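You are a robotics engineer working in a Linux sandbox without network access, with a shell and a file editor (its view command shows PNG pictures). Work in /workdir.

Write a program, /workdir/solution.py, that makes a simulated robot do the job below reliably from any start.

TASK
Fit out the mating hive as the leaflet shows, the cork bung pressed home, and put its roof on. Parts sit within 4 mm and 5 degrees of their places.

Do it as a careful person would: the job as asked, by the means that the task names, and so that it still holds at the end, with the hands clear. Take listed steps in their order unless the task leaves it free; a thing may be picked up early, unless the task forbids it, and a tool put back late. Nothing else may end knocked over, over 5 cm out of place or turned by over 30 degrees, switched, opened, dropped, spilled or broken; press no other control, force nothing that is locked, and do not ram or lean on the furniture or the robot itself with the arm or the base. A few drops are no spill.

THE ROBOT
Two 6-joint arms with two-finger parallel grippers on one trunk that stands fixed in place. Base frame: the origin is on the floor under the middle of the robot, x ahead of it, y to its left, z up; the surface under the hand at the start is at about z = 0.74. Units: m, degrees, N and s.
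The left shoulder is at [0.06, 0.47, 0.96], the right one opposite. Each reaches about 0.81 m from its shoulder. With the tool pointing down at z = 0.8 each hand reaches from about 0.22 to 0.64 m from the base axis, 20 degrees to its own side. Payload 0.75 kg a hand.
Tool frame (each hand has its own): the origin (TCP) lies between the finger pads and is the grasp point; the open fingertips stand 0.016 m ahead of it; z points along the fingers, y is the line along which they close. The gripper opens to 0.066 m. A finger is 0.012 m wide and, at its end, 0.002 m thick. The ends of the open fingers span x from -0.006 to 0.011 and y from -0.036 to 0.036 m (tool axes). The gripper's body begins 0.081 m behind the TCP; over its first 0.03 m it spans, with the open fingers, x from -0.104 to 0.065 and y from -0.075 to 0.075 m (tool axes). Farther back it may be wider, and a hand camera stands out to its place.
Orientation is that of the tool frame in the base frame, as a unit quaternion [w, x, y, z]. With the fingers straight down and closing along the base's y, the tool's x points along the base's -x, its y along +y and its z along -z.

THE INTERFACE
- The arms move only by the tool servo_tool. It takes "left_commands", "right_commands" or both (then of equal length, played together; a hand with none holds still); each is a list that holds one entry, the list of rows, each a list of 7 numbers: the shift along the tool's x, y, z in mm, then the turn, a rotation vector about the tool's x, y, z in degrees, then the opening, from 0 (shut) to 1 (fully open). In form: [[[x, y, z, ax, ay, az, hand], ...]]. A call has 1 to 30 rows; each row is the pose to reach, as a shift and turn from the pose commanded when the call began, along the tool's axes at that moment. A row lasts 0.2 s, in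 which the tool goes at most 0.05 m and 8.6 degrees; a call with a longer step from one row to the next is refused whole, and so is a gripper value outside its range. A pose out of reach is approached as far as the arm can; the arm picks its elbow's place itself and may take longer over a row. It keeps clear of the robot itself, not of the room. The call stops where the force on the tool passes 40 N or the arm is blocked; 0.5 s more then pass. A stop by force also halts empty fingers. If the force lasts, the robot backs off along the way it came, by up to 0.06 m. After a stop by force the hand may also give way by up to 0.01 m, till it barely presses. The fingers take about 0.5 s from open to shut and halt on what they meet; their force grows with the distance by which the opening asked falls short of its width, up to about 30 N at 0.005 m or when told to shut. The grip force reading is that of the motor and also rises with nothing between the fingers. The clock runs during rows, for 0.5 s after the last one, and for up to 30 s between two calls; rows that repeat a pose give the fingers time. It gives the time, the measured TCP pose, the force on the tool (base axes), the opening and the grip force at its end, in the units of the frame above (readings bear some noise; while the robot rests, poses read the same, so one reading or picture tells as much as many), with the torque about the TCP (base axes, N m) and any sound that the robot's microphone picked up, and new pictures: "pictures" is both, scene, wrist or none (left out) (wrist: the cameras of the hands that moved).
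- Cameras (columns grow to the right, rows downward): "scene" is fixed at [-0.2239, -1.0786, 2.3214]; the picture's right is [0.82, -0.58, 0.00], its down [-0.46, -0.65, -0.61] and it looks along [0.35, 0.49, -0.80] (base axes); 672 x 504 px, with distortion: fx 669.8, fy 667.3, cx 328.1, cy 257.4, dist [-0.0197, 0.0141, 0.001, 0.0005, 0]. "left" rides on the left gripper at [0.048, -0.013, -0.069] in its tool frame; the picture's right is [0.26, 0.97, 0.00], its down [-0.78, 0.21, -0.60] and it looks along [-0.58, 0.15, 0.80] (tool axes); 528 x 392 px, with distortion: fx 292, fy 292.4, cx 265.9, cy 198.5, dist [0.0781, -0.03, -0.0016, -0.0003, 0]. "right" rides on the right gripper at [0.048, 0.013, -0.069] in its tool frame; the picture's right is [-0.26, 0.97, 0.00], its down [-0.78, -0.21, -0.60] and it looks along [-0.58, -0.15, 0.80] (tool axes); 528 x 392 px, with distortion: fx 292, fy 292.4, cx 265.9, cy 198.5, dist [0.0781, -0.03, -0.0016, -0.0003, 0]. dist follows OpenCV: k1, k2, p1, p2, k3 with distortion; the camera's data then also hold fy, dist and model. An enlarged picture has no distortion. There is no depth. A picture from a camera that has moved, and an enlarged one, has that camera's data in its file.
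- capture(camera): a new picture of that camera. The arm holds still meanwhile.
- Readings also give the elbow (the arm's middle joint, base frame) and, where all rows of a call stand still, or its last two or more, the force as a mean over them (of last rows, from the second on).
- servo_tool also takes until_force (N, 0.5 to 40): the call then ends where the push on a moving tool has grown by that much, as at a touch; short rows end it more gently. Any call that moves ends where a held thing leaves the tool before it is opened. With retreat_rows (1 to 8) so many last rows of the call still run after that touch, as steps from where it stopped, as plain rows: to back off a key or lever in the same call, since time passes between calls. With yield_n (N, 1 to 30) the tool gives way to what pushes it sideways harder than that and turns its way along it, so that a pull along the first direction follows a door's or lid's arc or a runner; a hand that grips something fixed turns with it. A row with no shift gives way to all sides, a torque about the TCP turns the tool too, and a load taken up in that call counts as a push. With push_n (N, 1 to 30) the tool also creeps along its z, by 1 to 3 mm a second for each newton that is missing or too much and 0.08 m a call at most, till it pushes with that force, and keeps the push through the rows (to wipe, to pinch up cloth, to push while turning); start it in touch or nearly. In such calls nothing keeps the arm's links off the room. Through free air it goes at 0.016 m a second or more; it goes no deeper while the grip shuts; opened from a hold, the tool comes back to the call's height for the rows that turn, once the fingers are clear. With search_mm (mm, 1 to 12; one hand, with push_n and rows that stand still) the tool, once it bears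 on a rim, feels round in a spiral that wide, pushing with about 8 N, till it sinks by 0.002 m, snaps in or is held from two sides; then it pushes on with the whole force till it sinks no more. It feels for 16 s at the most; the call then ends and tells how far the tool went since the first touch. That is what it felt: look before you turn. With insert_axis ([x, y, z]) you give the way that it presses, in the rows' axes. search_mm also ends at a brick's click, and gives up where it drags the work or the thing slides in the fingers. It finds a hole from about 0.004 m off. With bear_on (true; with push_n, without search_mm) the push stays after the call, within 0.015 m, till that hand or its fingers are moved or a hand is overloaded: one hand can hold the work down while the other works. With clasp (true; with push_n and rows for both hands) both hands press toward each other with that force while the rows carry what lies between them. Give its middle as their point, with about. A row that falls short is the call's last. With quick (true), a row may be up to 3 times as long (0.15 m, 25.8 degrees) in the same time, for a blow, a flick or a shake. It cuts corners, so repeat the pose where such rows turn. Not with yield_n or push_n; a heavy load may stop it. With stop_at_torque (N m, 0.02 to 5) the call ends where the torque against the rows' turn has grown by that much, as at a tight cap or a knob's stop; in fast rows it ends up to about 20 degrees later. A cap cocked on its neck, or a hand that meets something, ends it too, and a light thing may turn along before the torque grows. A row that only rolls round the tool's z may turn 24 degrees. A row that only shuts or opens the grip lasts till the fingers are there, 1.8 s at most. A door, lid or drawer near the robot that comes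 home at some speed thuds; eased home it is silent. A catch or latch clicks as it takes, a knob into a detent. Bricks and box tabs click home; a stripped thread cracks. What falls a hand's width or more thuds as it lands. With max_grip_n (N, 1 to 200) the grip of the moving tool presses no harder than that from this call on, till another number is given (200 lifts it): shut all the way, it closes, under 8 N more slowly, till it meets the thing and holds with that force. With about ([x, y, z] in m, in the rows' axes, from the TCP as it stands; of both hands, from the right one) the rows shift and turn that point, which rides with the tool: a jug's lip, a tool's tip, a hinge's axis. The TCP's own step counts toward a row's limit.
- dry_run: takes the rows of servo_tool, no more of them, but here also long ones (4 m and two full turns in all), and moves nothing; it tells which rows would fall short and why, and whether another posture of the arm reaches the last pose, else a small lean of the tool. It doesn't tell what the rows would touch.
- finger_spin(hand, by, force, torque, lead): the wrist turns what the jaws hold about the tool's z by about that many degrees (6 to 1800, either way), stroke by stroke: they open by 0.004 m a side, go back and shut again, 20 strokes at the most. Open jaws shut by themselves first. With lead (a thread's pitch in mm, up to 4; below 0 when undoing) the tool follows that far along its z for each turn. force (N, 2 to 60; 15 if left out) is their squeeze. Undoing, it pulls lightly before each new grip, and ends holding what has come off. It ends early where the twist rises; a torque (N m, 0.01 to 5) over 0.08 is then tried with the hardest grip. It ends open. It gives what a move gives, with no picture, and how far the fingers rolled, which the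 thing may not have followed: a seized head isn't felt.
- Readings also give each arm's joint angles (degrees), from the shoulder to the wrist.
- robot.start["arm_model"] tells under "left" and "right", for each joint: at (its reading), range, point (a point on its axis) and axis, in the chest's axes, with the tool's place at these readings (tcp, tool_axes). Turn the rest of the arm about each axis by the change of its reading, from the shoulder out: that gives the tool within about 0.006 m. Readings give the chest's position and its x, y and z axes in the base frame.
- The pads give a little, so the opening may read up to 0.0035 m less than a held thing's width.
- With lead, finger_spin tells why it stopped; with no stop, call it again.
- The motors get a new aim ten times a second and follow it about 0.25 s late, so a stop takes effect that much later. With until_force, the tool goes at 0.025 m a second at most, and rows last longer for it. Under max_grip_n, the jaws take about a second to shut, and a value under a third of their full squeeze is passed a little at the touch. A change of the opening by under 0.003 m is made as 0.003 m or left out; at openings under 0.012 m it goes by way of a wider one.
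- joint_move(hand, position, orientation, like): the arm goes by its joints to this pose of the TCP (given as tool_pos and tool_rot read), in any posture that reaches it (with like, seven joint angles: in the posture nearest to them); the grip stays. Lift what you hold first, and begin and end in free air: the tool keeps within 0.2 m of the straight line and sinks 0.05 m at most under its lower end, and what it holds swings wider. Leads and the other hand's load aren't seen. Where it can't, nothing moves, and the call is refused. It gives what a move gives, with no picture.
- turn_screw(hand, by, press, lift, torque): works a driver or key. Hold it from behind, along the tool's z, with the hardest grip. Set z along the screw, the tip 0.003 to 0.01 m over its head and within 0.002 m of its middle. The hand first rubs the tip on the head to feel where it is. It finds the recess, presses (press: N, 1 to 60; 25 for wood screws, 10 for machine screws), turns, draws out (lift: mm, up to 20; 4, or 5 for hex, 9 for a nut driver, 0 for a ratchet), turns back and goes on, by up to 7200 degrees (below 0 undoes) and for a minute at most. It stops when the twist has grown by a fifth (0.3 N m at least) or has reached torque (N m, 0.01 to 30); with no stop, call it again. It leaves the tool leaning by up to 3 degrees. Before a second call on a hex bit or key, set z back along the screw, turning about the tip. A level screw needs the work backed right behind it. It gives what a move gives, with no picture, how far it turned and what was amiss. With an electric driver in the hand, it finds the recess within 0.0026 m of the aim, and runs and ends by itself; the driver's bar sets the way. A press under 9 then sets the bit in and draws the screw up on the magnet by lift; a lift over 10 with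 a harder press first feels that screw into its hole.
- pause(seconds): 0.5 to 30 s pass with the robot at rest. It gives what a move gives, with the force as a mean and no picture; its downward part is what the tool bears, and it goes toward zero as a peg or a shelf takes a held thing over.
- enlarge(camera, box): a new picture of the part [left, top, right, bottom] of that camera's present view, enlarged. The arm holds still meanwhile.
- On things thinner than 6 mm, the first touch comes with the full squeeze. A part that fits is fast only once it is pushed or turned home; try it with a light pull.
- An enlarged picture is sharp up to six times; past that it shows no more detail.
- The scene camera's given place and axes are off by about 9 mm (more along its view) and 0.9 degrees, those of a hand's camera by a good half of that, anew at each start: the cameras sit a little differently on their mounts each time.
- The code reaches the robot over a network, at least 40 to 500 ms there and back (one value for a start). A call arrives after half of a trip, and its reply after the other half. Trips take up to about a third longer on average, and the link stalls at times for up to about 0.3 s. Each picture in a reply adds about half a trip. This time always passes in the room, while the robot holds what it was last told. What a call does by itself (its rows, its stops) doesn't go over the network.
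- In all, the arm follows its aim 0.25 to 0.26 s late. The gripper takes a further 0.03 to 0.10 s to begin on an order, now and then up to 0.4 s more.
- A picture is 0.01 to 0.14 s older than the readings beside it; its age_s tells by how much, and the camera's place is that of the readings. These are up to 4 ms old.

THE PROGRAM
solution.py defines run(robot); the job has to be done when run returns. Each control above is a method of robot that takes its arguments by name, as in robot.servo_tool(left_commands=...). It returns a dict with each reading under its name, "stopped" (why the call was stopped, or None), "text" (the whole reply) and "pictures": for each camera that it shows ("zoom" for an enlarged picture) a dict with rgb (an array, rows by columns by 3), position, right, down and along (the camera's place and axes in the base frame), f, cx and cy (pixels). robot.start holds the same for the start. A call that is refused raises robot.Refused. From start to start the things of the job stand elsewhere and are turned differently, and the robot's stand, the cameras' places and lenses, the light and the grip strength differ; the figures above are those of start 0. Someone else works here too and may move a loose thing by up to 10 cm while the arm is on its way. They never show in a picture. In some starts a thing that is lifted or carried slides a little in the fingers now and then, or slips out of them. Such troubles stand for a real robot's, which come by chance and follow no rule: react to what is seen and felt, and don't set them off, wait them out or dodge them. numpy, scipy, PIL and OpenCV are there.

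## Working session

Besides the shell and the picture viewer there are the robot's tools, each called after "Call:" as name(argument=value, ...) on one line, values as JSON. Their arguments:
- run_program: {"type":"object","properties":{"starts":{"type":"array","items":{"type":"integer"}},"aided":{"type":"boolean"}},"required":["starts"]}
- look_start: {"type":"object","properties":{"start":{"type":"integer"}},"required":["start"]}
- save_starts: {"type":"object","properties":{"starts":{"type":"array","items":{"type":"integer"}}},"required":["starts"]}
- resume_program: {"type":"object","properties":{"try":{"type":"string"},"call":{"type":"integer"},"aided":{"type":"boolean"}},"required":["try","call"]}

Start 0 reads:
time_s: 0.0
left_tool_pos: [0.3288, 0.1324, 0.9935]
left_tool_rot: [-0.003, 0.001, 1.0, 0.005]
left_wrist_force: [-0.4, 0.4, 0.6]
left_wrist_torque: [-0.01, 0.02, 0.02]
left_opening: 0.066
left_finger_force: 0.1
left_joint angles: [51.5, 15.3, 0.0, 82.4, 0.0, 83.0, 51.4]
left_elbow: [0.1451, 0.363, 1.234]
right_tool_pos: [0.3028, -0.1838, 1.074]
right_tool_rot: [-0.003, -0.001, 1.0, -0.004]
right_wrist_force: [0.1, 0.0, -1.1]
right_wrist_torque: [0.01, 0.01, -0.01]
right_opening: 0.066
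right_finger_force: 0.1
right_joint angles: [49.7, 3.6, 0.0, 82.9, 0.0, 94.1, 49.5]
right_elbow: [0.1108, -0.41, 1.2559]
chest position: [-0.0002, -0.0, 0.96]
chest axes: [[1.0, 0.0, 0.0], [0.0, 1.0, 0.0], [0.0, 0.0, 1.0]]
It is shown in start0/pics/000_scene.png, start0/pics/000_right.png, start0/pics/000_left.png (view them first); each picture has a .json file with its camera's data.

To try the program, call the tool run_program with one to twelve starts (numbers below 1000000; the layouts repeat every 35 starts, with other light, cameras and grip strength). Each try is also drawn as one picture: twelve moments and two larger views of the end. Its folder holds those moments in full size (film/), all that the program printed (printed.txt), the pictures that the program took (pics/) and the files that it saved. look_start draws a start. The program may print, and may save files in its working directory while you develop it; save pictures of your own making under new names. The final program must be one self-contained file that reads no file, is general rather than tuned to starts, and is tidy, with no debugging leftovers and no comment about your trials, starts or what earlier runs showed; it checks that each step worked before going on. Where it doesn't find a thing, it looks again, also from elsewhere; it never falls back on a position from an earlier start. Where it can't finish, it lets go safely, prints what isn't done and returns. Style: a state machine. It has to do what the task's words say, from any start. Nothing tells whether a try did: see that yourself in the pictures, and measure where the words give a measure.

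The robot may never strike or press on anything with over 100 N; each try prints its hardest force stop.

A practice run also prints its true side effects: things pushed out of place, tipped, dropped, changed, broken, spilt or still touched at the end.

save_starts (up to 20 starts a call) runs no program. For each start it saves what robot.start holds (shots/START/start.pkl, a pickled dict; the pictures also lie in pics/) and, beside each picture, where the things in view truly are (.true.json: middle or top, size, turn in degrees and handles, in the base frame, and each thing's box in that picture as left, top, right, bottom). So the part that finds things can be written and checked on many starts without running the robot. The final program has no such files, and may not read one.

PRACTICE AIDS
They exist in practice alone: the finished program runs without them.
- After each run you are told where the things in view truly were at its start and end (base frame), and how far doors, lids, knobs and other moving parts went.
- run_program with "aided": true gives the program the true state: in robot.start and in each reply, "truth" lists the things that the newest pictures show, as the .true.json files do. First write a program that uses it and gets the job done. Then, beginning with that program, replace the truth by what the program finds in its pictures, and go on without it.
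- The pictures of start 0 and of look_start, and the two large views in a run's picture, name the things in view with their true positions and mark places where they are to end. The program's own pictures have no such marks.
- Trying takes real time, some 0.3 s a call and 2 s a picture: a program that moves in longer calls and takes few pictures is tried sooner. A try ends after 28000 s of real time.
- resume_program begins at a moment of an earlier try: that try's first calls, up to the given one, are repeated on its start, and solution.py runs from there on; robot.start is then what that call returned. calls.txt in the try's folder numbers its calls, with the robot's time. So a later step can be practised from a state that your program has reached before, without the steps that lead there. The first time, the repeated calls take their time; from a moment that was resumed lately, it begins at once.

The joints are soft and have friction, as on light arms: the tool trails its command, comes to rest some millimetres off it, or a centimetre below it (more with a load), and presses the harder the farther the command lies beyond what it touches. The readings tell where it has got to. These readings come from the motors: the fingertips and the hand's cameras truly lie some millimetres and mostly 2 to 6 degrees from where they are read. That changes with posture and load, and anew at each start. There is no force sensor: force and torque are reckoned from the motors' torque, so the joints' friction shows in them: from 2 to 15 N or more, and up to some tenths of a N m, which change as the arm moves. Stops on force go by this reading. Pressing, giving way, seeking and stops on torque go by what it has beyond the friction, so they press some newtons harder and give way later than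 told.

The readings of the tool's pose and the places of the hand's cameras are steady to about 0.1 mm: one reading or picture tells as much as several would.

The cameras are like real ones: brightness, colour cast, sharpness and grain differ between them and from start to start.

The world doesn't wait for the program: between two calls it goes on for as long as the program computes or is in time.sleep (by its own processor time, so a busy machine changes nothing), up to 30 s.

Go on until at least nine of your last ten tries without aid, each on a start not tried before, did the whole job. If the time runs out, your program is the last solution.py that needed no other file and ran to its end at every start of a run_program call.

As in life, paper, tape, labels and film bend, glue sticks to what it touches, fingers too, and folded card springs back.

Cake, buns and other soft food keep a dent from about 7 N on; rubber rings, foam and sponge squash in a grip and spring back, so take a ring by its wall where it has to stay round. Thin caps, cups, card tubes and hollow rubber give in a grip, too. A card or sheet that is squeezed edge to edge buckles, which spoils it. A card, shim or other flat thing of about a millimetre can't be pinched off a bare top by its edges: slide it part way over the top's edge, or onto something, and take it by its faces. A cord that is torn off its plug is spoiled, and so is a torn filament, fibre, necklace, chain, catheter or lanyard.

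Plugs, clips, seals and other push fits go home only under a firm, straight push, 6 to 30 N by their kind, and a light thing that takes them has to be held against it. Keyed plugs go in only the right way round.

```bash
cd /workdir; ls -laR . | head -50; for f in start0/pics/*.json; do echo $f; cat $f; echo; done; python3 -c "import sys; print(sys.version)"; nproc; free -g
```

```text
.:
total 16
drwxr-xr-x  4 agent agent 4096 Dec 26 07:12 .
drwxr-xr-x 22 root  root  4096 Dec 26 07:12 ..
drwxr-xr-x  2 agent agent 4096 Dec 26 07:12 pics
drwxr-xr-x  3 agent agent 4096 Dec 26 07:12 start0

./pics:
total 8
drwxr-xr-x 2 agent agent 4096 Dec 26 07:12 .
drwxr-xr-x 4 agent agent 4096 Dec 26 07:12 ..

./start0:
total 12
drwxr-xr-x 3 agent agent 4096 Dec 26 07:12 .
drwxr-xr-x 4 agent agent 4096 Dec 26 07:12 ..
drwxr-xr-x 2 agent agent 4096 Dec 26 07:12 pics

./start0/pics:
total 1184
drwxr-xr-x 2 agent agent   4096 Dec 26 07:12 .
drwxr-xr-x 3 agent agent   4096 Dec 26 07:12 ..
-rw-r--r-- 1 agent agent    276 Jan  1  1970 000_left.json
-rw-r--r-- 1 agent agent 280525 Jan  1  1970 000_left.png
-rw-r--r-- 1 agent agent    279 Jan  1  1970 000_right.json
-rw-r--r-- 1 agent agent 296422 Jan  1  1970 000_right.png
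-rw-r--r-- 1 agent agent    277 Jan  1  1970 000_scene.json
-rw-r--r-- 1 agent agent 607276 Jan  1  1970 000_scene.png
start0/pics/000_left.json
{"position": [0.2816, 0.1188, 1.0638], "right": [-0.2551, 0.9668, 0.0106], "down": [0.7798, 0.1991, 0.5935], "along": [0.5718, 0.1597, -0.8047], "f": 292.0, "cx": 265.9, "cy": 198.5, "fy": 292.4, "dist": [0.0781, -0.03, -0.0016, -0.0003, 0], "model": "radial", "age_s": 0.047}
start0/pics/000_right.json
{"position": [0.2546, -0.1707, 1.1444], "right": [0.2533, 0.9673, -0.0114], "down": [0.7803, -0.1974, 0.5933], "along": [0.5717, -0.1591, -0.8049], "f": 292.0, "cx": 265.9, "cy": 198.5, "fy": 292.4, "dist": [0.0781, -0.03, -0.0016, -0.0003, 0], "model": "radial", "age_s": 0.034}
start0/pics/000_scene.json
{"position": [-0.2239, -1.0786, 2.3214], "right": [0.8164, -0.5774, 0.0], "down": [-0.4595, -0.6497, -0.6056], "along": [0.3497, 0.4945, -0.7957], "f": 669.8, "cx": 328.1, "cy": 257.4, "fy": 667.3, "dist": [-0.0197, 0.0141, 0.001, 0.0005, 0], "model": "radial", "age_s": 0.085}
3.13.15 (main, Aug  5 2026, 12:25:43) [GCC 15.3.0]
2
               total        used        free      shared  buff/cache   available
Mem:               3           0           3           0           0           3
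Swap:              0           0           0
```

View /workdir/start0/pics/000_scene.png

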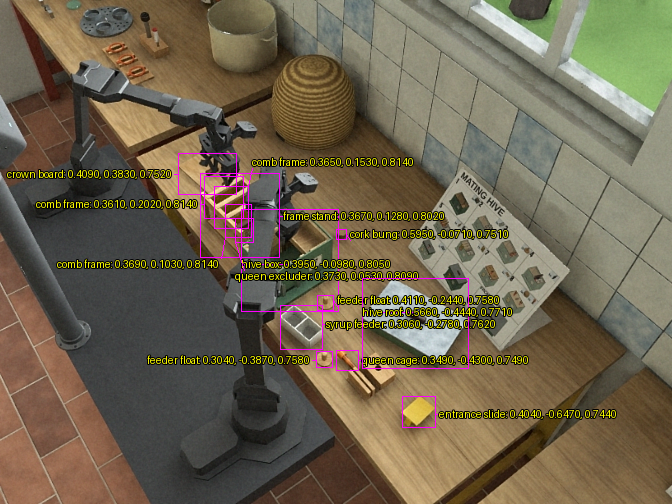

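View /workdir/start0/pics/000_left.png

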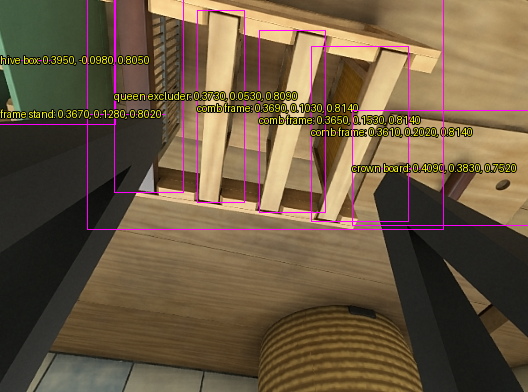

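View /workdir/start0/pics/000_right.png

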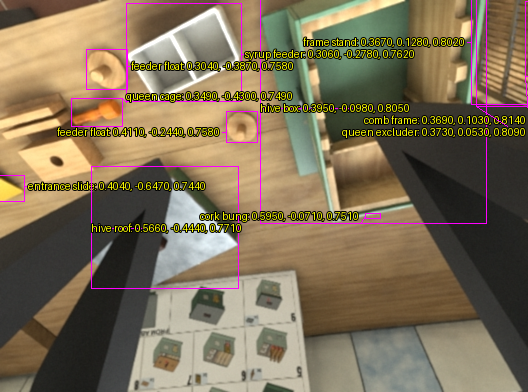

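Call:
save_starts(starts=[0,1,2,3,4,5,6,7,8,9,10,11,12,13,14,15,16,17,18,19])

```text
shots/0: start.pkl, pics/000_scene.true.json, pics/000_right.true.json, pics/000_left.true.json
shots/1: start.pkl, pics/000_scene.true.json, pics/000_right.true.json, pics/000_left.true.json
shots/2: start.pkl, pics/000_scene.true.json, pics/000_right.true.json, pics/000_left.true.json
shots/3: start.pkl, pics/000_scene.true.json, pics/000_right.true.json, pics/000_left.true.json
shots/4: start.pkl, pics/000_scene.true.json, pics/000_right.true.json, pics/000_left.true.json
shots/5: start.pkl, pics/000_scene.true.json, pics/000_right.true.json, pics/000_left.true.json
shots/6: start.pkl, pics/000_scene.true.json, pics/000_right.true.json, pics/000_left.true.json
shots/7: start.pkl, pics/000_scene.true.json, pics/000_right.true.json, pics/000_left.true.json
shots/8: start.pkl, pics/000_scene.true.json, pics/000_right.true.json, pics/000_left.true.json
shots/9: start.pkl, pics/000_scene.true.json, pics/000_right.true.json, pics/000_left.true.json
shots/10: start.pkl, pics/000_scene.true.json, pics/000_right.true.json, pics/000_left.true.json
shots/11: start.pkl, pics/000_scene.true.json, pics/000_right.true.json, pics/000_left.true.json
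shots/12: start.pkl, pics/000_scene.true.json, pics/000_right.true.json, pics/000_left.true.json
shots/13: start.pkl, pics/000_scene.true.json, pics/000_right.true.json, pics/000_left.true.json
shots/14: start.pkl, pics/000_scene.true.json, pics/000_right.true.json, pics/000_left.true.json
shots/15: start.pkl, pics/000_scene.true.json, pics/000_right.true.json, pics/000_left.true.json
shots/16: start.pkl, pics/000_scene.true.json, pics/000_right.true.json, pics/000_left.true.json
shots/17: start.pkl, pics/000_scene.true.json, pics/000_right.true.json, pics/000_left.true.json
shots/18: start.pkl, pics/000_scene.true.json, pics/000_right.true.json, pics/000_left.true.json
shots/19: start.pkl, pics/000_scene.true.json, pics/000_right.true.json, pics/000_left.true.json
```

```bash
cd /workdir; cat > solution.py <<'EOF'
import numpy as np
def run(robot):
    s = robot.start
    for k, v in s.items():
        if k != 'pictures':
            print(k, repr(v))
    r = robot.enlarge(camera='scene', box=[400, 160, 590, 350])
    print(r.keys(), r['text'])
    for b in ([430,165,540,260],[460,200,575,290],[405,215,515,300],[440,255,555,350], [170,140,350,320],[260,270,470,440]):
        r = robot.enlarge(camera='scene', box=b)
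    r = robot.enlarge(camera='right', box=[120,260,310,392])
    print({k:(v if k!='rgb' else v.shape) for k,v in r['pictures']['zoom'].items()})
EOF
```

```text
(no output)
```

Call:
run_program(starts=[0], aided=true)

```text
start 0: the program ran to its end; ended at 3 s after 8 calls; force stops 0; side effects: none; picture: runs/002_start0/film.png
truly, at the start (base frame, m): hive box middle [0.395, -0.098, 0.805], turned 3.0 degrees; comb frame middle [0.361, 0.202, 0.814], turned -85.0 degrees; comb frame middle [0.365, 0.153, 0.814], turned -85.0 degrees; comb frame middle [0.369, 0.103, 0.814], turned -85.0 degrees; queen excluder middle [0.373, 0.053, 0.809], turned -85.0 degrees; syrup feeder middle [0.306, -0.278, 0.762], turned 10.0 degrees; feeder float middle [0.304, -0.387, 0.758], turned 133.0 degrees; feeder float middle [0.411, -0.244, 0.758], turned -104.0 degrees; entrance slide middle [0.404, -0.647, 0.744], turned -79.0 degrees; crown board middle [0.409, 0.383, 0.752], turned -83.0 degrees; queen cage middle [0.349, -0.43, 0.749], turned 4.0 degrees; hive roof middle [0.566, -0.444, 0.771], turned -70.0 degrees; cork bung middle [0.595, -0.071, 0.751], turned 36.0 degrees; frame stand middle [0.367, 0.128, 0.802], turned -85.0 degrees
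truly, at the end (base frame, m): hive box middle [0.395, -0.098, 0.805], turned 3.0 degrees; comb frame middle [0.361, 0.202, 0.814], turned -85.0 degrees; comb frame middle [0.365, 0.153, 0.814], turned -85.0 degrees; comb frame middle [0.369, 0.103, 0.814], turned -85.0 degrees; queen excluder middle [0.373, 0.053, 0.809], turned -85.0 degrees; syrup feeder middle [0.306, -0.278, 0.762], turned 10.0 degrees; feeder float middle [0.304, -0.387, 0.758], turned 133.0 degrees; feeder float middle [0.411, -0.244, 0.758], turned -104.0 degrees; entrance slide middle [0.404, -0.647, 0.744], turned -79.0 degrees; crown board middle [0.409, 0.383, 0.752], turned -83.0 degrees; queen cage middle [0.349, -0.43, 0.749], turned 4.0 degrees; hive roof middle [0.566, -0.444, 0.771], turned -70.0 degrees; cork bung middle [0.595, -0.071, 0.751], turned 36.0 degrees; frame stand middle [0.367, 0.128, 0.802], turned -85.0 degrees
06, 0.129, 0.024], 'yaw': -83.0, 'tilt': 0, 'foot_top_z': [0.74, 0.764]}, {'name': 'queen cage', 'centre': [0.349, -0.43, 0.749], 'size': [0.022, 0.022, 0.067], 'yaw': 4.0, 'tilt': 85, 'foot_top_z': [0.734, 0.765]}, {'name': 'hive roof', 'centre': [0.566, -0.444, 0.771], 'size': [0.241, 0.164, 0.062], 'yaw': -70.0, 'tilt': 0, 'foot_top_z': [0.74, 0.802]}, {'name': 'cork bung', 'centre': [0.595, -0.071, 0.751], 'size': [0.03, 0.03, 0.022], 'yaw': 36.0, 'tilt': 0, 'foot_top_z': [0.74, 0.761]}, {'name': 'frame stand', 'centre': [0.367, 0.128, 0.802], 'size': [0.2, 0.139, 0.125], 'yaw': -85.0, 'tilt': 0, 'foot_top_z': [0.74, 0.865]}]
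arm_model {'left': {'at': [51.51, 15.33, 0.0, 82.36, -0.04, 83.04, 51.36], 'range': [[-175.0, 175.0], [-104.0, 70.0], [0.0, 0.0], [2.0, 178.0], [-175.0, 175.0], [-105.0, 126.0], [-175.0, 175.0]], 'point': [[0.06, 0.47, -0.048], [0.06, 0.47, 0.0], [0.06, 0.47, 0.0], [0.1451, 0.363, 0.2736], [0.2685, 0.2078, 0.2468], [0.3301, 0.1303, 0.2335], [0.3294, 0.1314, 0.1287]], 'axis': [[0.0, 0.0, -1.0], [0.7827, 0.6224, 0.0], [0.0, 0.0, 0.0], [0.7827, 0.6224, 0.0], [-0.6168, 0.7757, 0.1338], [0.7828, 0.6223, 0.0007], [0.0073, -0.0104, 0.9999]], 'slides': [False, False, False, False, False, False, False], 'tcp': [0.3287, 0.1323, 0.0337], 'tool_axes': [[-1.0, 0.0019, 0.0066], [0.002, 0.9999, 0.0104], [-0.0065, 0.0104, -0.9999]]}, 'right': {'at': [49.69, 3.6, 0.0, 82.95, 0.02, 94.14, 49.55], 'range': [[-175.0, 175.0], [-104.0, 70.0], [0.0, 0.0], [2.0, 178.0], [-175.0, 175.0], [-105.0, 126.0], [-175.0, 175.0]], 'point': [[0.06, -0.47, -0.0481], [0.06, -0.47, 0.0], [0.06, -0.47, 0.0], [0.1106, -0.4103, 0.2957], [0.2398, -0.2581, 0.3077], [0.3044, -0.1819, 0.3137], [0.3035, -0.1829, 0.209]], 'axis': [[0.0, 0.0, 1.0], [-0.7626, 0.6469, 0.0], [0.0, 0.0, 0.0], [-0.7626, 0.6469, 0.0], [0.6458, 0.7612, 0.0602], [-0.7626, 0.6469, 0.0003], [-0.008, -0.0089, -0.9999]], 'slides': [False, False, False, False, False, False, False], 'tcp': [0.3029, -0.1837, 0.114], 'tool_axes': [[-1.0, -0.0017, 0.0072], [-0.0018, 1.0, -0.0089], [-0.0072, -0.0089, -0.9999]]}}
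dict_keys(['stopped', 'text', '2.64 times; it has an f, cx and cy of its own', 'truth', 'pictures']) 2.64 times; it has an f, cx and cy of its own
{'position': array([ 0.2547, -0.1707,  1.1447]), 'right': array([ 0.2534,  0.9672, -0.0109]), 'down': array([ 0.7802, -0.1978,  0.5934]), 'along': array([ 0.5718, -0.1589, -0.8049]), 'f': 824.2, 'cx': 403.9, 'cy': -151.6, 'age_s': 0.027, 'rgb': (393, 528, 3)}
```

```bash
cd /workdir; ls -R runs | head -60; cat runs/002_start0/printed.txt | cut -c1-3000; cat runs/002_start0/calls.txt; cat shots/0/pics/000_scene.true.json
```

```text
runs:
002_start0

runs/002_start0:
calls.txt
film
film.png
pics
printed.txt
solution.py

runs/002_start0/film:
00_0s.png
01_0s.png
02_0s.png
03_0s.png
04_0s.png
05_0s.png
06_3s.png
07_3s.png
08_3s.png
09_3s.png
10_3s.png
11_3s.png

runs/002_start0/pics:
000_left.json
000_left.png
000_right.json
000_right.png
000_scene.json
000_scene.png
001_zoom.json
001_zoom.png
002_zoom.json
002_zoom.png
003_zoom.json
003_zoom.png
004_zoom.json
004_zoom.png
005_zoom.json
005_zoom.png
006_zoom.json
006_zoom.png
007_zoom.json
007_zoom.png
008_zoom.json
008_zoom.png
stopped None
text 'time_s: 0.0\nleft_tool_pos: [0.3288, 0.1324, 0.9935]\nleft_tool_rot: [-0.003, 0.001, 1.0, 0.005]\nleft_wrist_force: [-0.4, 0.4, 0.6]\nleft_wrist_torque: [-0.01, 0.02, 0.02]\nleft_opening: 0.066\nleft_finger_force: 0.1\nleft_joint angles: [51.5, 15.3, 0.0, 82.4, 0.0, 83.0, 51.4]\nleft_elbow: [0.1451, 0.363, 1.234]\nright_tool_pos: [0.3028, -0.1838, 1.074]\nright_tool_rot: [-0.003, -0.001, 1.0, -0.004]\nright_wrist_force: [0.1, 0.0, -1.1]\nright_wrist_torque: [0.01, 0.01, -0.01]\nright_opening: 0.066\nright_finger_force: 0.1\nright_joint angles: [49.7, 3.6, 0.0, 82.9, 0.0, 94.1, 49.5]\nright_elbow: [0.1108, -0.41, 1.2559]\nchest position: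 [-0.0002, -0.0, 0.96]\nchest axes: [[1.0, 0.0, 0.0], [0.0, 1.0, 0.0], [0.0, 0.0, 1.0]]'
time_s 0.0
left_tool_pos [0.3288, 0.1324, 0.9935]
left_tool_rot [-0.003, 0.001, 1.0, 0.005]
left_wrist_force [-0.4, 0.4, 0.6]
left_wrist_torque [-0.01, 0.02, 0.02]
left_opening 0.066
left_finger_force 0.1
left_joint angles [51.5, 15.3, 0.0, 82.4, 0.0, 83.0, 51.4]
left_elbow [0.1451, 0.363, 1.234]
right_tool_pos [0.3028, -0.1838, 1.074]
right_tool_rot [-0.003, -0.001, 1.0, -0.004]
right_wrist_force [0.1, 0.0, -1.1]
right_wrist_torque [0.01, 0.01, -0.01]
right_opening 0.066
right_finger_force 0.1
right_joint angles [49.7, 3.6, 0.0, 82.9, 0.0, 94.1, 49.5]
right_elbow [0.1108, -0.41, 1.2559]
chest position [-0.0002, -0.0, 0.96]
chest axes [[1.0, 0.0, 0.0], [0.0, 1.0, 0.0], [0.0, 0.0, 1.0]]
truth [{'name': 'hive box', 'centre': [0.395, -0.098, 0.805], 'size': [0.216, 0.169, 0.131], 'yaw': 3.0, 'tilt': 0, 'foot_top_z': [0.74, 0.871]}, {'name': 'comb frame', 'centre': [0.361, 0.202, 0.814], 'size': [0.016, 0.129, 0.1], 'yaw': -85.0, 'tilt': 0, 'foot_top_z': [0.764, 0.864]}, {'name': 'comb frame', 'centre': [0.365, 0.153, 0.814], 'size': [0.016, 0.129, 0.1], 'yaw': -85.0, 'tilt': 0, 'foot_top_z': [0.764, 0.864]}, {'name': 'comb frame', 'centre': [0.369, 0.103, 0.814], 'size': [0.016, 0.129, 0.1], 'yaw': -85.0, 'tilt': 0, 'foot_top_z': [0.764, 0.864]}, {'name': 'queen excluder', 'centre': [0.373, 0.053, 0.809], 'size': [0.016, 0.129, 0.109], 'yaw': -85.0, 'tilt': 0, 'foot_top_z': [0.755, 0.864]}, {'name': 'syrup feeder', 'centre': [0.306, -0.278, 0.762], 'size': [0.054, 0.112, 0.044], 'yaw': 10.0, 'tilt': 0, 'foot_top_z': [0.74, 0.784]}, {'name': 'feeder float', 'centre': [0.304, -0.387, 0.758], 'size': [0.044, 0.044, 0.036], 'yaw': 133.0, 'tilt': 0, 'foot_top_z': [0.74, 0.776]}, {'name': 'feeder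 float', 'centre': [0.411, -0.244, 0.758], 'size': [0.044, 0.044, 0.036], 'yaw': -104.0, 'tilt': 0, 'foot_top_z': [0.74, 0.776]}, {'name': 'entrance slide', 'centre': [0.404, -0.647, 0.744], 'size': [0.05, 0.026, 0.084], 'yaw': -79.0, 'tilt': 71, 'foot_top_z': [0.719, 0.77]}, {'name': 'crown board', 'centre': [0.409, 0.383, 0.752], 'size': [0.206, 0.129, 0.024], 'yaw': -83.0, 'tilt': 0, 'foot_top_z': [0.74, 0.764]}, {'name': 'queen cage', 'centre': [0.349, -0.43, 0.749], 'size': [0.022, 0.022, 0.067], 'yaw': 4.0, 'tilt': 85, 'foot_top_z': [0.734, 0.765]}, {'name': 'hive roof', 'centre': [0.566, -0.444, 0.771], 'size': [0.241, 0.164, 0.062], 'yaw': -70.0, 'tilt': 0, 'foot_top_z': [0.74, 0.802]}, {'name': 'cork bung', 'centre': [0.595, -0.071, 0.751], 'size': [0.03, 0.03, 0.022], 'yaw': 36.0, 'tilt': 0, 'foot_top_z': [0.74, 0.761]}, {'name': 'frame stand', 'centre': [0.367, 0.128, 0.802], 'size': [0.2, 0.139, 0.125], 'yaw': -85.0, 'tilt': 0, 'foot_top_z': [0.74, 0.865]}]
arm_model {'left': {'at': [51.51, 15.33, 0.0, 82.36, -0.04, 83.04, 51.36], 'range': [[-175.0, 175.0], [-104.0, 70.0], [0.0, 0.0], [2.0, 178.0], [-175.0, 175.0], [-105.0, 126.0], [-175.0, 175.0]], 'point': [[0.06, 0.47, -0.048], [0.06, 0.47, 0.0], [0.06, 0.47, 0.0], [0.1451, 0.363, 0.2736], [0.2685, 0.2078, 0.2468], [0.3301, 0.1303, 0.2335], [0.3294, 0.1314, 0.1287]], 'axis': [[0.0, 0.0, -1.0], [0.7827, 0.6224, 0.0], [0.0, 0.0, 0.0], [0.7827, 0.6224, 0.0], [-0.6168, 0.7757, 0.1338], [0.7828, 0.6223, 0.0007], [0.0073, -0.0104, 0.9999]], 'slides': [False, False, False, False, False, False, False], 'tcp': [0.3287, 0.1323, 0.0337], 'tool_axes': [[-1.0, 0.0019, 0.0066], [0.002, 0.9999, 0.0104], [-0.0065, 0.0104, -0.9999]]}, 'right': {'at': [49.69, 3.6, 0.0, 82.95, 0.02, 94.14, 49.55], 'range': [[-175.0, 175.0],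 [-104.0, 70.0], [0.0, 0.0], [2.0, 178.0], [-175.0, 175.0], [-105.0, 126.0], [-175.0, 175.0]], 'point': [[0.06, -0.47, -0.0481], [0.06, -0.47, 0.0], [0.06, -0.47, 0.0], [0.1106, -0.4103, 0.2957], [0.2398, -0.2581, 0.3077], [0.3044, -0.1819, 0.3137], [0.3035, -0.1829, 0.209]], 'axis': [[0.0, 0.0, 1.0], [-0.7626, 0.6469, 0.0], [0.0, 0.0, 0.0], [-0.7626, 0.6469, 0.0], [0.6458, 0.7612, 0.0602], [-0.7626, 0.6469, 0.0003], [-0.008, -0.0089, -0.9999]], 'slides': [False, False, False, False, False, False, False], 'tcp': [0.3029, -0.1837, 0.114], 'tool_axes': [[-1.0, -0.0017, 0.0072], [-0.0018, 1.0, -0.0089], [-0.0072, -0.0089, -0.9999]]}}
dict_keys(['stopped', 'text', '2.64 times; it has an f, cx and cy of its own', 'truth', 'pictures']) 2.64 times; it has an f, cx and cy of its own
{'position': array([ 0.2547, -0.1707,  1.1447]), 'right': array([ 0.2534,  0.9672, -0.0109]), 'down': array([ 0.7802, -0.1978,  0.5934]), 'along': array([ 0.5718, -0.1589, -0.8049]), 'f': 824.2, 'cx': 403.9, 'cy': -151.6, 'age_s': 0.027, 'rgb': (393, 528, 3)}
1 0.2 s enlarge
2 0.6 s enlarge
3 1.0 s enlarge
4 1.4 s enlarge
5 1.8 s enlarge
6 2.2 s enlarge
7 2.8 s enlarge
8 3.1 s enlarge
{"time_s": 0.0, "things": [{"name": "hive box", "centre": [0.395, -0.098, 0.805], "size": [0.216, 0.169, 0.131], "yaw": 3.0, "tilt": 0, "foot_top_z": [0.74, 0.871], "box": [241, 209, 338, 311]}, {"name": "comb frame", "centre": [0.361, 0.202, 0.814], "size": [0.016, 0.129, 0.1], "yaw": -85.0, "tilt": 0, "foot_top_z": [0.764, 0.864], "box": [204, 176, 243, 218]}, {"name": "comb frame", "centre": [0.365, 0.153, 0.814], "size": [0.016, 0.129, 0.1], "yaw": -85.0, "tilt": 0, "foot_top_z": [0.764, 0.864], "box": [214, 186, 248, 228]}, {"name": "comb frame", "centre": [0.369, 0.103, 0.814], "size": [0.016, 0.129, 0.1], "yaw":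 -85.0, "tilt": 0, "foot_top_z": [0.764, 0.864], "box": [225, 204, 251, 237]}, {"name": "queen excluder", "centre": [0.373, 0.053, 0.809], "size": [0.016, 0.129, 0.109], "yaw": -85.0, "tilt": 0, "foot_top_z": [0.755, 0.864], "box": [235, 218, 253, 242]}, {"name": "syrup feeder", "centre": [0.306, -0.278, 0.762], "size": [0.054, 0.112, 0.044], "yaw": 10.0, "tilt": 0, "foot_top_z": [0.74, 0.784], "box": [280, 305, 322, 349]}, {"name": "feeder float", "centre": [0.304, -0.387, 0.758], "size": [0.044, 0.044, 0.036], "yaw": 133.0, "tilt": 0, "foot_top_z": [0.74, 0.776], "box": [316, 351, 332, 367]}, {"name": "feeder float", "centre": [0.411, -0.244, 0.758], "size": [0.044, 0.044, 0.036], "yaw": -104.0, "tilt": 0, "foot_top_z": [0.74, 0.776], "box": [317, 295, 333, 310]}, {"name": "entrance slide", "centre": [0.404, -0.647, 0.744], "size": [0.05, 0.026, 0.084], "yaw": -79.0, "tilt": 71, "foot_top_z": [0.719, 0.77], "box": [402, 396, 435, 427]}, {"name": "crown board", "centre": [0.409, 0.383, 0.752], "size": [0.206, 0.129, 0.024], "yaw": -83.0, "tilt": 0, "foot_top_z": [0.74, 0.764], "box": [178, 153, 236, 194]}, {"name": "queen cage", "centre": [0.349, -0.43, 0.749], "size": [0.022, 0.022, 0.067], "yaw": 4.0, "tilt": 85, "foot_top_z": [0.734, 0.765], "box": [336, 350, 358, 370]}, {"name": "hive roof", "centre": [0.566, -0.444, 0.771], "size": [0.241, 0.164, 0.062], "yaw": -70.0, "tilt": 0, "foot_top_z": [0.74, 0.802], "box": [362, 278, 468, 368]}, {"name": "cork bung", "centre": [0.595, -0.071, 0.751], "size": [0.03, 0.03, 0.022], "yaw": 36.0, "tilt": 0, "foot_top_z": [0.74, 0.761], "box": [336, 229, 346, 239]}, {"name": "frame stand", "centre": [0.367, 0.128, 0.802], "size": [0.2, 0.139, 0.125], "yaw": -85.0, "tilt": 0, "foot_top_z": [0.74, 0.865], "box": [200, 173, 279, 257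]}]}
```

View /workdir/runs/002_start0/film.png

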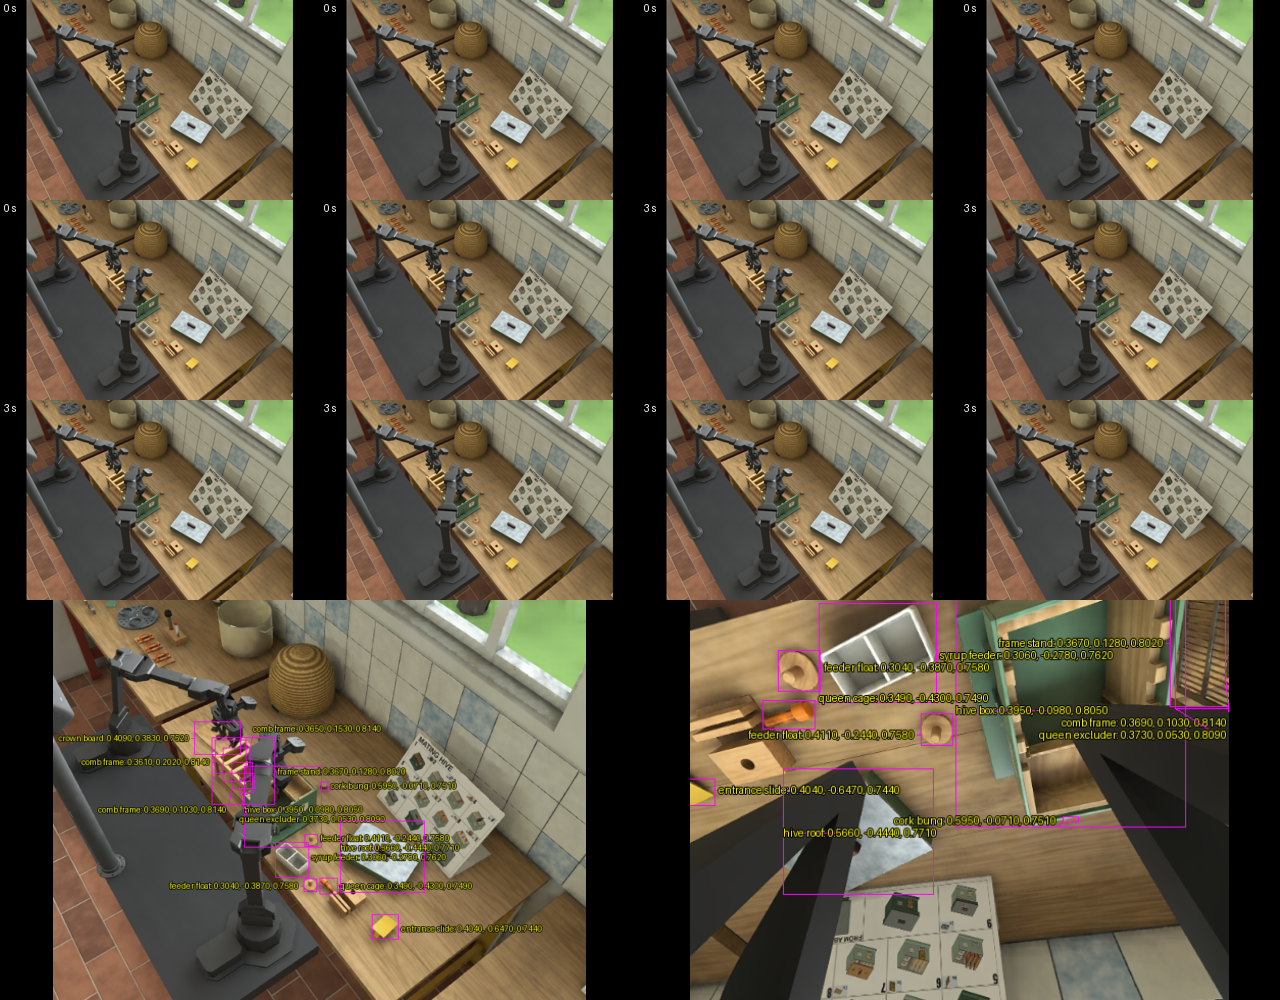

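View /workdir/runs/002_start0/pics/001_zoom.png

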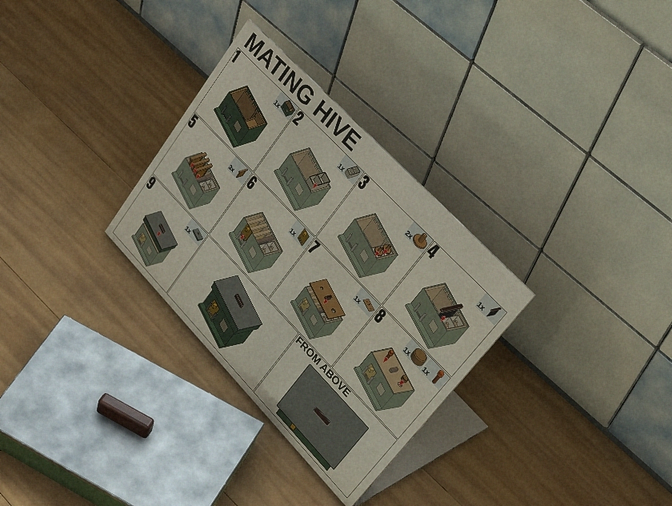

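View /workdir/runs/002_start0/pics/002_zoom.png

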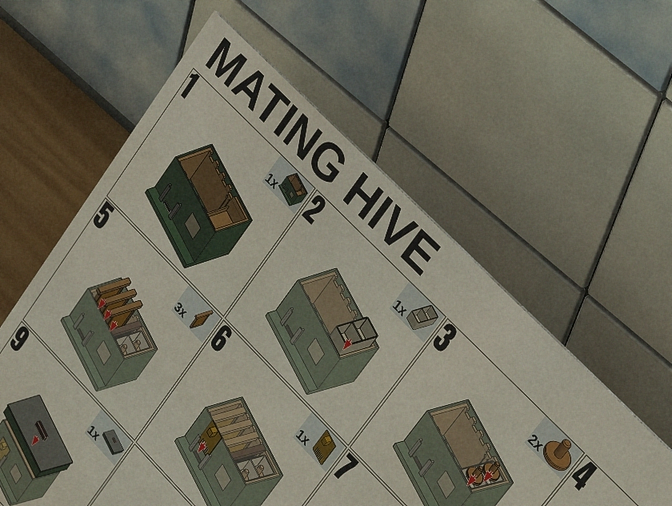

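View /workdir/runs/002_start0/pics/007_zoom.png

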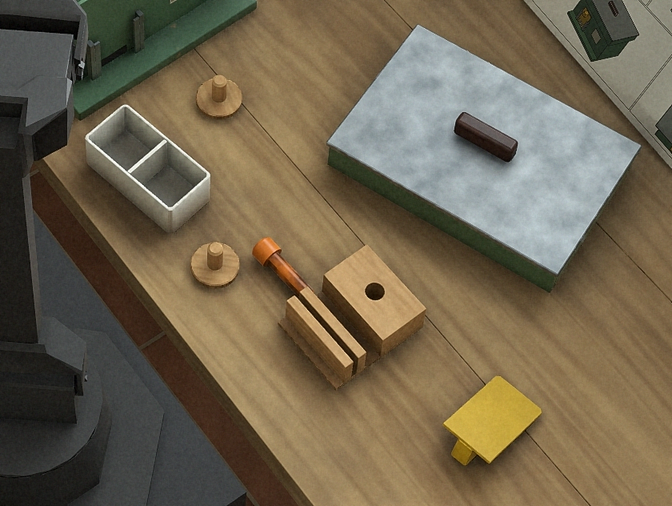

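```bash
cd /workdir; cat > show_truth.py <<'EOF'
import json,sys,glob
for s in range(35):
    try: d=json.load(open(f'shots/{s}/pics/000_scene.true.json'))
    except: continue
    print('START',s)
    for t in d['things']:
        print('   %-15s'%t['name'], t['centre'], t['size'], t['yaw'], t['tilt'], t['foot_top_z'], {k:v for k,v in t.items() if k not in('name','centre','size','yaw','tilt','foot_top_z','box')})
EOF
python3 show_truth.py | head -130; ls shots/1 shots/1/pics
python3 - <<'EOF'
from PIL import Image
ims=[Image.open(f'/workdir/shots/{s}/pics/000_scene.png') for s in range(20)]
for k in range(0,20,6):
    W=Image.new('RGB',(672*3,504*2))
    for i,im in enumerate(ims[k:k+6]): W.paste(im,((i%3)*672,(i//3)*504))
    W.save(f'/workdir/pics/scenes_{k}.png')
EOF
```

```text
START 0
   hive box        [0.395, -0.098, 0.805] [0.216, 0.169, 0.131] 3.0 0 [0.74, 0.871] {}
   comb frame      [0.361, 0.202, 0.814] [0.016, 0.129, 0.1] -85.0 0 [0.764, 0.864] {}
   comb frame      [0.365, 0.153, 0.814] [0.016, 0.129, 0.1] -85.0 0 [0.764, 0.864] {}
   comb frame      [0.369, 0.103, 0.814] [0.016, 0.129, 0.1] -85.0 0 [0.764, 0.864] {}
   queen excluder  [0.373, 0.053, 0.809] [0.016, 0.129, 0.109] -85.0 0 [0.755, 0.864] {}
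   syrup feeder    [0.306, -0.278, 0.762] [0.054, 0.112, 0.044] 10.0 0 [0.74, 0.784] {}
   feeder float    [0.304, -0.387, 0.758] [0.044, 0.044, 0.036] 133.0 0 [0.74, 0.776] {}
   feeder float    [0.411, -0.244, 0.758] [0.044, 0.044, 0.036] -104.0 0 [0.74, 0.776] {}
   entrance slide  [0.404, -0.647, 0.744] [0.05, 0.026, 0.084] -79.0 71 [0.719, 0.77] {}
   crown board     [0.409, 0.383, 0.752] [0.206, 0.129, 0.024] -83.0 0 [0.74, 0.764] {}
   queen cage      [0.349, -0.43, 0.749] [0.022, 0.022, 0.067] 4.0 85 [0.734, 0.765] {}
   hive roof       [0.566, -0.444, 0.771] [0.241, 0.164, 0.062] -70.0 0 [0.74, 0.802] {}
   cork bung       [0.595, -0.071, 0.751] [0.03, 0.03, 0.022] 36.0 0 [0.74, 0.761] {}
   frame stand     [0.367, 0.128, 0.802] [0.2, 0.139, 0.125] -85.0 0 [0.74, 0.865] {}
START 1
   hive box        [0.55, -0.149, 0.805] [0.216, 0.169, 0.131] 175.0 0 [0.74, 0.871] {}
   comb frame      [0.501, 0.163, 0.814] [0.016, 0.129, 0.1] -113.0 0 [0.764, 0.864] {}
   comb frame      [0.482, 0.117, 0.814] [0.016, 0.129, 0.1] -113.0 0 [0.764, 0.864] {}
   comb frame      [0.463, 0.071, 0.814] [0.016, 0.129, 0.1] -113.0 0 [0.764, 0.864] {}
   queen excluder  [0.444, 0.025, 0.809] [0.016, 0.129, 0.109] -113.0 0 [0.755, 0.864] {}
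   syrup feeder    [0.354, -0.18, 0.762] [0.054, 0.112, 0.044] -180.0 0 [0.74, 0.784] {}
   feeder float    [0.453, -0.607, 0.758] [0.044, 0.044, 0.036] -138.0 0 [0.74, 0.776] {}
   feeder float    [0.47, -0.358, 0.758] [0.044, 0.044, 0.036] -96.0 0 [0.74, 0.776] {}
   entrance slide  [0.348, -0.371, 0.744] [0.05, 0.026, 0.084] 168.0 71 [0.719, 0.77] {}
   crown board     [0.52, 0.398, 0.752] [0.206, 0.129, 0.024] 60.0 0 [0.74, 0.764] {}
   queen cage      [0.525, -0.498, 0.773] [0.022, 0.022, 0.067] 161.0 0 [0.74, 0.807] {}
   hive roof       [0.65, -0.437, 0.771] [0.241, 0.164, 0.062] -86.0 0 [0.74, 0.802] {}
   cork bung       [0.336, 0.02, 0.751] [0.03, 0.03, 0.022] 8.0 0 [0.74, 0.761] {}
   frame stand     [0.472, 0.094, 0.802] [0.2, 0.139, 0.125] -113.0 0 [0.74, 0.865] {}
START 2
   hive box        [0.513, -0.158, 0.805] [0.216, 0.169, 0.131] -88.0 0 [0.74, 0.871] {}
   comb frame      [0.417, 0.151, 0.814] [0.016, 0.129, 0.1] -85.0 0 [0.764, 0.864] {}
   comb frame      [0.422, 0.101, 0.814] [0.016, 0.129, 0.1] -85.0 0 [0.764, 0.864] {}
   comb frame      [0.426, 0.051, 0.814] [0.016, 0.129, 0.1] -85.0 0 [0.764, 0.864] {}
   queen excluder  [0.431, 0.002, 0.809] [0.016, 0.129, 0.109] -85.0 0 [0.755, 0.864] {}
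   syrup feeder    [0.34, -0.335, 0.762] [0.054, 0.112, 0.044] 152.0 0 [0.74, 0.784] {}
   feeder float    [0.441, -0.364, 0.758] [0.044, 0.044, 0.036] -83.0 0 [0.74, 0.776] {}
   feeder float    [0.429, -0.445, 0.758] [0.044, 0.044, 0.036] 58.0 0 [0.74, 0.776] {}
   entrance slide  [0.643, -0.324, 0.744] [0.05, 0.026, 0.084] 31.0 71 [0.719, 0.77] {}
   crown board     [0.44, 0.308, 0.752] [0.206, 0.129, 0.024] -159.0 0 [0.74, 0.764] {}
   queen cage      [0.384, -0.236, 0.773] [0.022, 0.022, 0.067] -39.0 0 [0.74, 0.807] {}
   hive roof       [0.615, -0.547, 0.771] [0.241, 0.164, 0.062] 81.0 0 [0.74, 0.802] {}
   cork bung       [0.36, -0.108, 0.751] [0.03, 0.03, 0.022] -40.0 0 [0.74, 0.761] {}
   frame stand     [0.424, 0.076, 0.802] [0.2, 0.139, 0.125] -85.0 0 [0.74, 0.865] {}
START 3
   hive box        [0.48, -0.016, 0.805] [0.216, 0.169, 0.131] -88.0 0 [0.74, 0.871] {}
   comb frame      [0.481, 0.292, 0.814] [0.016, 0.129, 0.1] -92.0 0 [0.764, 0.864] {}
   comb frame      [0.479, 0.242, 0.814] [0.016, 0.129, 0.1] -92.0 0 [0.764, 0.864] {}
   comb frame      [0.477, 0.192, 0.814] [0.016, 0.129, 0.1] -92.0 0 [0.764, 0.864] {}
   queen excluder  [0.475, 0.142, 0.809] [0.016, 0.129, 0.109] -92.0 0 [0.755, 0.864] {}
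   syrup feeder    [0.321, -0.117, 0.762] [0.054, 0.112, 0.044] -176.0 0 [0.74, 0.784] {}
   feeder float    [0.472, -0.235, 0.758] [0.044, 0.044, 0.036] -99.0 0 [0.74, 0.776] {}
   feeder float    [0.373, -0.291, 0.758] [0.044, 0.044, 0.036] -109.0 0 [0.74, 0.776] {}
   entrance slide  [0.406, -0.365, 0.765] [0.05, 0.026, 0.084] 5.0 41 [0.725, 0.805] {}
   crown board     [0.451, 0.439, 0.752] [0.206, 0.129, 0.024] -10.0 0 [0.74, 0.764] {}
   queen cage      [0.638, -0.102, 0.773] [0.022, 0.022, 0.067] 44.0 0 [0.74, 0.807] {}
   hive roof       [0.617, -0.453, 0.771] [0.241, 0.164, 0.062] -116.0 0 [0.74, 0.802] {}
   cork bung       [0.584, -0.209, 0.751] [0.03, 0.03, 0.022] -44.0 0 [0.74, 0.761] {}
   frame stand     [0.478, 0.217, 0.802] [0.2, 0.139, 0.125] -92.0 0 [0.74, 0.865] {}
   slotted block   [0.372, -0.403, 0.757] [0.08, 0.1, 0.035] -87.0 0 [0.74, 0.775] {}
START 4
   hive box        [0.417, -0.096, 0.805] [0.216, 0.169, 0.131] 0.0 0 [0.74, 0.871] {}
   comb frame      [0.426, 0.235, 0.814] [0.016, 0.129, 0.1] -74.0 0 [0.764, 0.864] {}
   comb frame      [0.44, 0.187, 0.814] [0.016, 0.129, 0.1] -74.0 0 [0.764, 0.864] {}
   comb frame      [0.454, 0.139, 0.814] [0.016, 0.129, 0.1] -74.0 0 [0.764, 0.864] {}
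   queen excluder  [0.469, 0.091, 0.809] [0.016, 0.129, 0.109] -74.0 0 [0.755, 0.864] {}
   syrup feeder    [0.585, -0.039, 0.762] [0.054, 0.112, 0.044] -179.0 0 [0.74, 0.784] {}
   feeder float    [0.393, -0.243, 0.758] [0.044, 0.044, 0.036] 89.0 0 [0.74, 0.776] {}
   feeder float    [0.471, -0.281, 0.758] [0.044, 0.044, 0.036] 8.0 0 [0.74, 0.776] {}
   entrance slide  [0.324, -0.349, 0.744] [0.05, 0.026, 0.084] -118.0 71 [0.719, 0.77] {}
   crown board     [0.493, 0.463, 0.752] [0.206, 0.129, 0.024] 95.0 0 [0.74, 0.764] {}
   queen cage      [0.331, -0.231, 0.773] [0.022, 0.022, 0.067] -42.0 0 [0.74, 0.807] {}
   hive roof       [0.627, -0.406, 0.771] [0.241, 0.164, 0.062] 81.0 0 [0.74, 0.802] {}
   cork bung       [0.68, -0.169, 0.751] [0.03, 0.03, 0.022] 99.0 0 [0.74, 0.761] {}
   frame stand     [0.447, 0.163, 0.802] [0.2, 0.139, 0.125] -74.0 0 [0.74, 0.865] {}
   slotted block   [0.405, -0.455, 0.757] [0.08, 0.1, 0.035] -90.0 0 [0.74, 0.775] {}
START 5
   hive box        [0.424, -0.165, 0.805] [0.216, 0.169, 0.131] -90.0 0 [0.74, 0.871] {}
   comb frame      [0.488, 0.164, 0.814] [0.016, 0.129, 0.1] -82.0 0 [0.764, 0.864] {}
   comb frame      [0.496, 0.114, 0.814] [0.016, 0.129, 0.1] -82.0 0 [0.764, 0.864] {}
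   comb frame      [0.503, 0.065, 0.814] [0.016, 0.129, 0.1] -82.0 0 [0.764, 0.864] {}
   queen excluder  [0.51, 0.015, 0.809] [0.016, 0.129, 0.109] -82.0 0 [0.755, 0.864] {}
   syrup feeder    [0.367, -0.339, 0.762] [0.054, 0.112, 0.044] -116.0 0 [0.74, 0.784] {}
   feeder float    [0.311, -0.434, 0.758] [0.044, 0.044, 0.036] -83.0 0 [0.74, 0.776] {}
   feeder float    [0.52, -0.385, 0.758] [0.044, 0.044, 0.036] -101.0 0 [0.74, 0.776] {}
   entrance slide  [0.626, -0.328, 0.744] [0.05, 0.026, 0.084] -150.0 71 [0.719, 0.77] {}
   crown board     [0.546, 0.326, 0.752] [0.206, 0.129, 0.024] 160.0 0 [0.74, 0.764] {}
   queen cage      [0.379, -0.455, 0.773] [0.022, 0.022, 0.067] -64.0 0 [0.74, 0.807] {}
   hive roof       [0.614, -0.596, 0.771] [0.241, 0.164, 0.062] 95.0 0 [0.74, 0.802] {}
   frame stand     [0.499, 0.089, 0.802] [0.2, 0.139, 0.125] -82.0 0 [0.74, 0.865] {}
   slotted block   [0.355, -0.555, 0.757] [0.08, 0.1, 0.035] -90.0 0 [0.74, 0.775] {}
START 6
   hive box        [0.445, -0.17, 0.805] [0.216, 0.169, 0.131] -90.0 0 [0.74, 0.871] {}
   comb frame      [0.458, 0.156, 0.814] [0.016, 0.129, 0.1] -80.0 0 [0.764, 0.864] {}
   comb frame      [0.467, 0.107, 0.814] [0.016, 0.129, 0.1] -80.0 0 [0.764, 0.864] {}
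   comb frame      [0.476, 0.058, 0.814] [0.016, 0.129, 0.1] -80.0 0 [0.764, 0.864] {}
   queen excluder  [0.485, 0.009, 0.809] [0.016, 0.129, 0.109] -80.0 0 [0.755, 0.864] {}
   syrup feeder    [0.431, -0.706, 0.762] [0.054, 0.112, 0.044] -64.0 0 [0.74, 0.784] {}
   feeder float    [0.296, -0.13, 0.758] [0.044, 0.044, 0.036] 39.0 0 [0.74, 0.776] {}
   feeder float    [0.637, -0.18, 0.758] [0.044, 0.044, 0.036] -134.0 0 [0.74, 0.776] {}
   entrance slide  [0.36, -0.385, 0.744] [0.05, 0.026, 0.084] 142.0 71 [0.719, 0.77] {}
   crown board     [0.56, 0.37, 0.752] [0.206, 0.129, 0.024] -116.0 0 [0.74, 0.764] {}
   queen cage      [0.287, -0.242, 0.773] [0.022, 0.022, 0.067] 104.0 0 [0.74, 0.807] {}
   hive roof       [0.573, -0.471, 0.771] [0.241, 0.164, 0.062] 78.0 0 [0.74, 0.802] {}
   cork bung       [0.28, -0.325, 0.751] [0.03, 0.03, 0.022] -49.0 0 [0.74, 0.761] {}
   frame stand     [0.471, 0.082, 0.802] [0.2, 0.139, 0.125] -80.0 0 [0.74, 0.865] {}
START 7
   hive box        [0.617, -0.295, 0.805] [0.216, 0.169, 0.131] 65.0 0 [0.74, 0.871] {}
   comb frame      [0.465, 0.067, 0.814] [0.016, 0.129, 0.1] -67.0 0 [0.764, 0.864] {}
   comb frame      [0.485, 0.021, 0.814] [0.016, 0.129, 0.1] -67.0 0 [0.764, 0.864] {}
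   comb frame      [0.505, -0.025, 0.814] [0.016, 0.129, 0.1] -67.0 0 [0.764, 0.864] {}
   queen excluder  [0.524, -0.071, 0.809] [0.016, 0.129, 0.109] -67.0 0 [0.755, 0.864] {}
   syrup feeder    [0.391, -0.47, 0.762] [0.054, 0.112, 0.044] 55.0 0 [0.74, 0.784] {}
   feeder float    [0.45, -0.242, 0.758] [0.044, 0.044, 0.036] -165.0 0 [0.74, 0.776] {}
   feeder float    [0.412, -0.767, 0.758] [0.044, 0.044, 0.036] -75.0 0 [0.74, 0.776] {}
   entrance slide  [0.317, -0.664, 0.744] [0.05, 0.026, 0.084] -158.0 71 [0.719, 0.77] {}
   crown board     [0.509, 0.299, 0.752] [0.206, 0.129, 0.024] -7.0 0 [0.74, 0.764] {}
   queen cage      [0.407, -0.564, 0.749] [0.022, 0.022, 0.067] 6.0 85 [0.731, 0.767] {}
   hive roof       [0.621, -0.666, 0.771] [0.241, 0.164, 0.062] 166.0 0 [0.74, 0.802] {}
   cork bung       [0.383, -0.156, 0.751] [0.03, 0.03, 0.022] -89.0 0 [0.74, 0.761] {}
   frame stand     [0.495, -0.002, 0.802] [0.2, 0.139, 0.125] -67.0 0 [0.74, 0.865] {}
START 8
   hive box        [0.478, -0.057, 0.805] [0.216, 0.169, 0.131] -91.0 0 [0.74, 0.871] {}
   comb frame      [0.49, 0.266, 0.814] [0.016, 0.129, 0.1] -90.0 0 [0.764, 0.864] {}
   comb frame      [0.49, 0.216, 0.814] [0.016, 0.129, 0.1] -90.0 0 [0.764, 0.864] {}
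   comb frame      [0.49, 0.166, 0.814] [0.016, 0.129, 0.1] -90.0 0 [0.764, 0.864] {}
   queen excluder  [0.49, 0.116, 0.809] [0.016, 0.129, 0.109] -90.0 0 [0.755, 0.864] {}
   syrup feeder    [0.32, -0.25, 0.762] [0.054, 0.112, 0.044] -112.0 0 [0.74, 0.784] {}
   feeder float    [0.312, -0.37, 0.758] [0.044, 0.044, 0.036] 134.0 0 [0.74, 0.776] {}
shots/1:
pics
start.pkl

shots/1/pics:
000_left.json
000_left.png
000_left.true.json
000_right.json
000_right.png
000_right.true.json
000_scene.json
000_scene.png
000_scene.true.jsonTraceback (most recent call last):
  File "/workdir/show_truth.py", line 7, in <module>
    print('   %-15s'%t['name'], t['centre'], t['size'], t['yaw'], t['tilt'], t['foot_top_z'], {k:v for k,v in t.items() if k not in('name','centre','size','yaw','tilt','foot_top_z','box')})
    ~~~~~^^^^^^^^^^^^^^^^^^^^^^^^^^^^^^^^^^^^^^^^^^^^^^^^^^^^^^^^^^^^^^^^^^^^^^^^^^^^^^^^^^^^^^^^^^^^^^^^^^^^^^^^^^^^^^^^^^^^^^^^^^^^^^^^^^^^^^^^^^^^^^^^^^^^^^^^^^^^^^^^^^^^^^^^^^^^^^^^^^^^
BrokenPipeError: [Errno 32] Broken pipe
```

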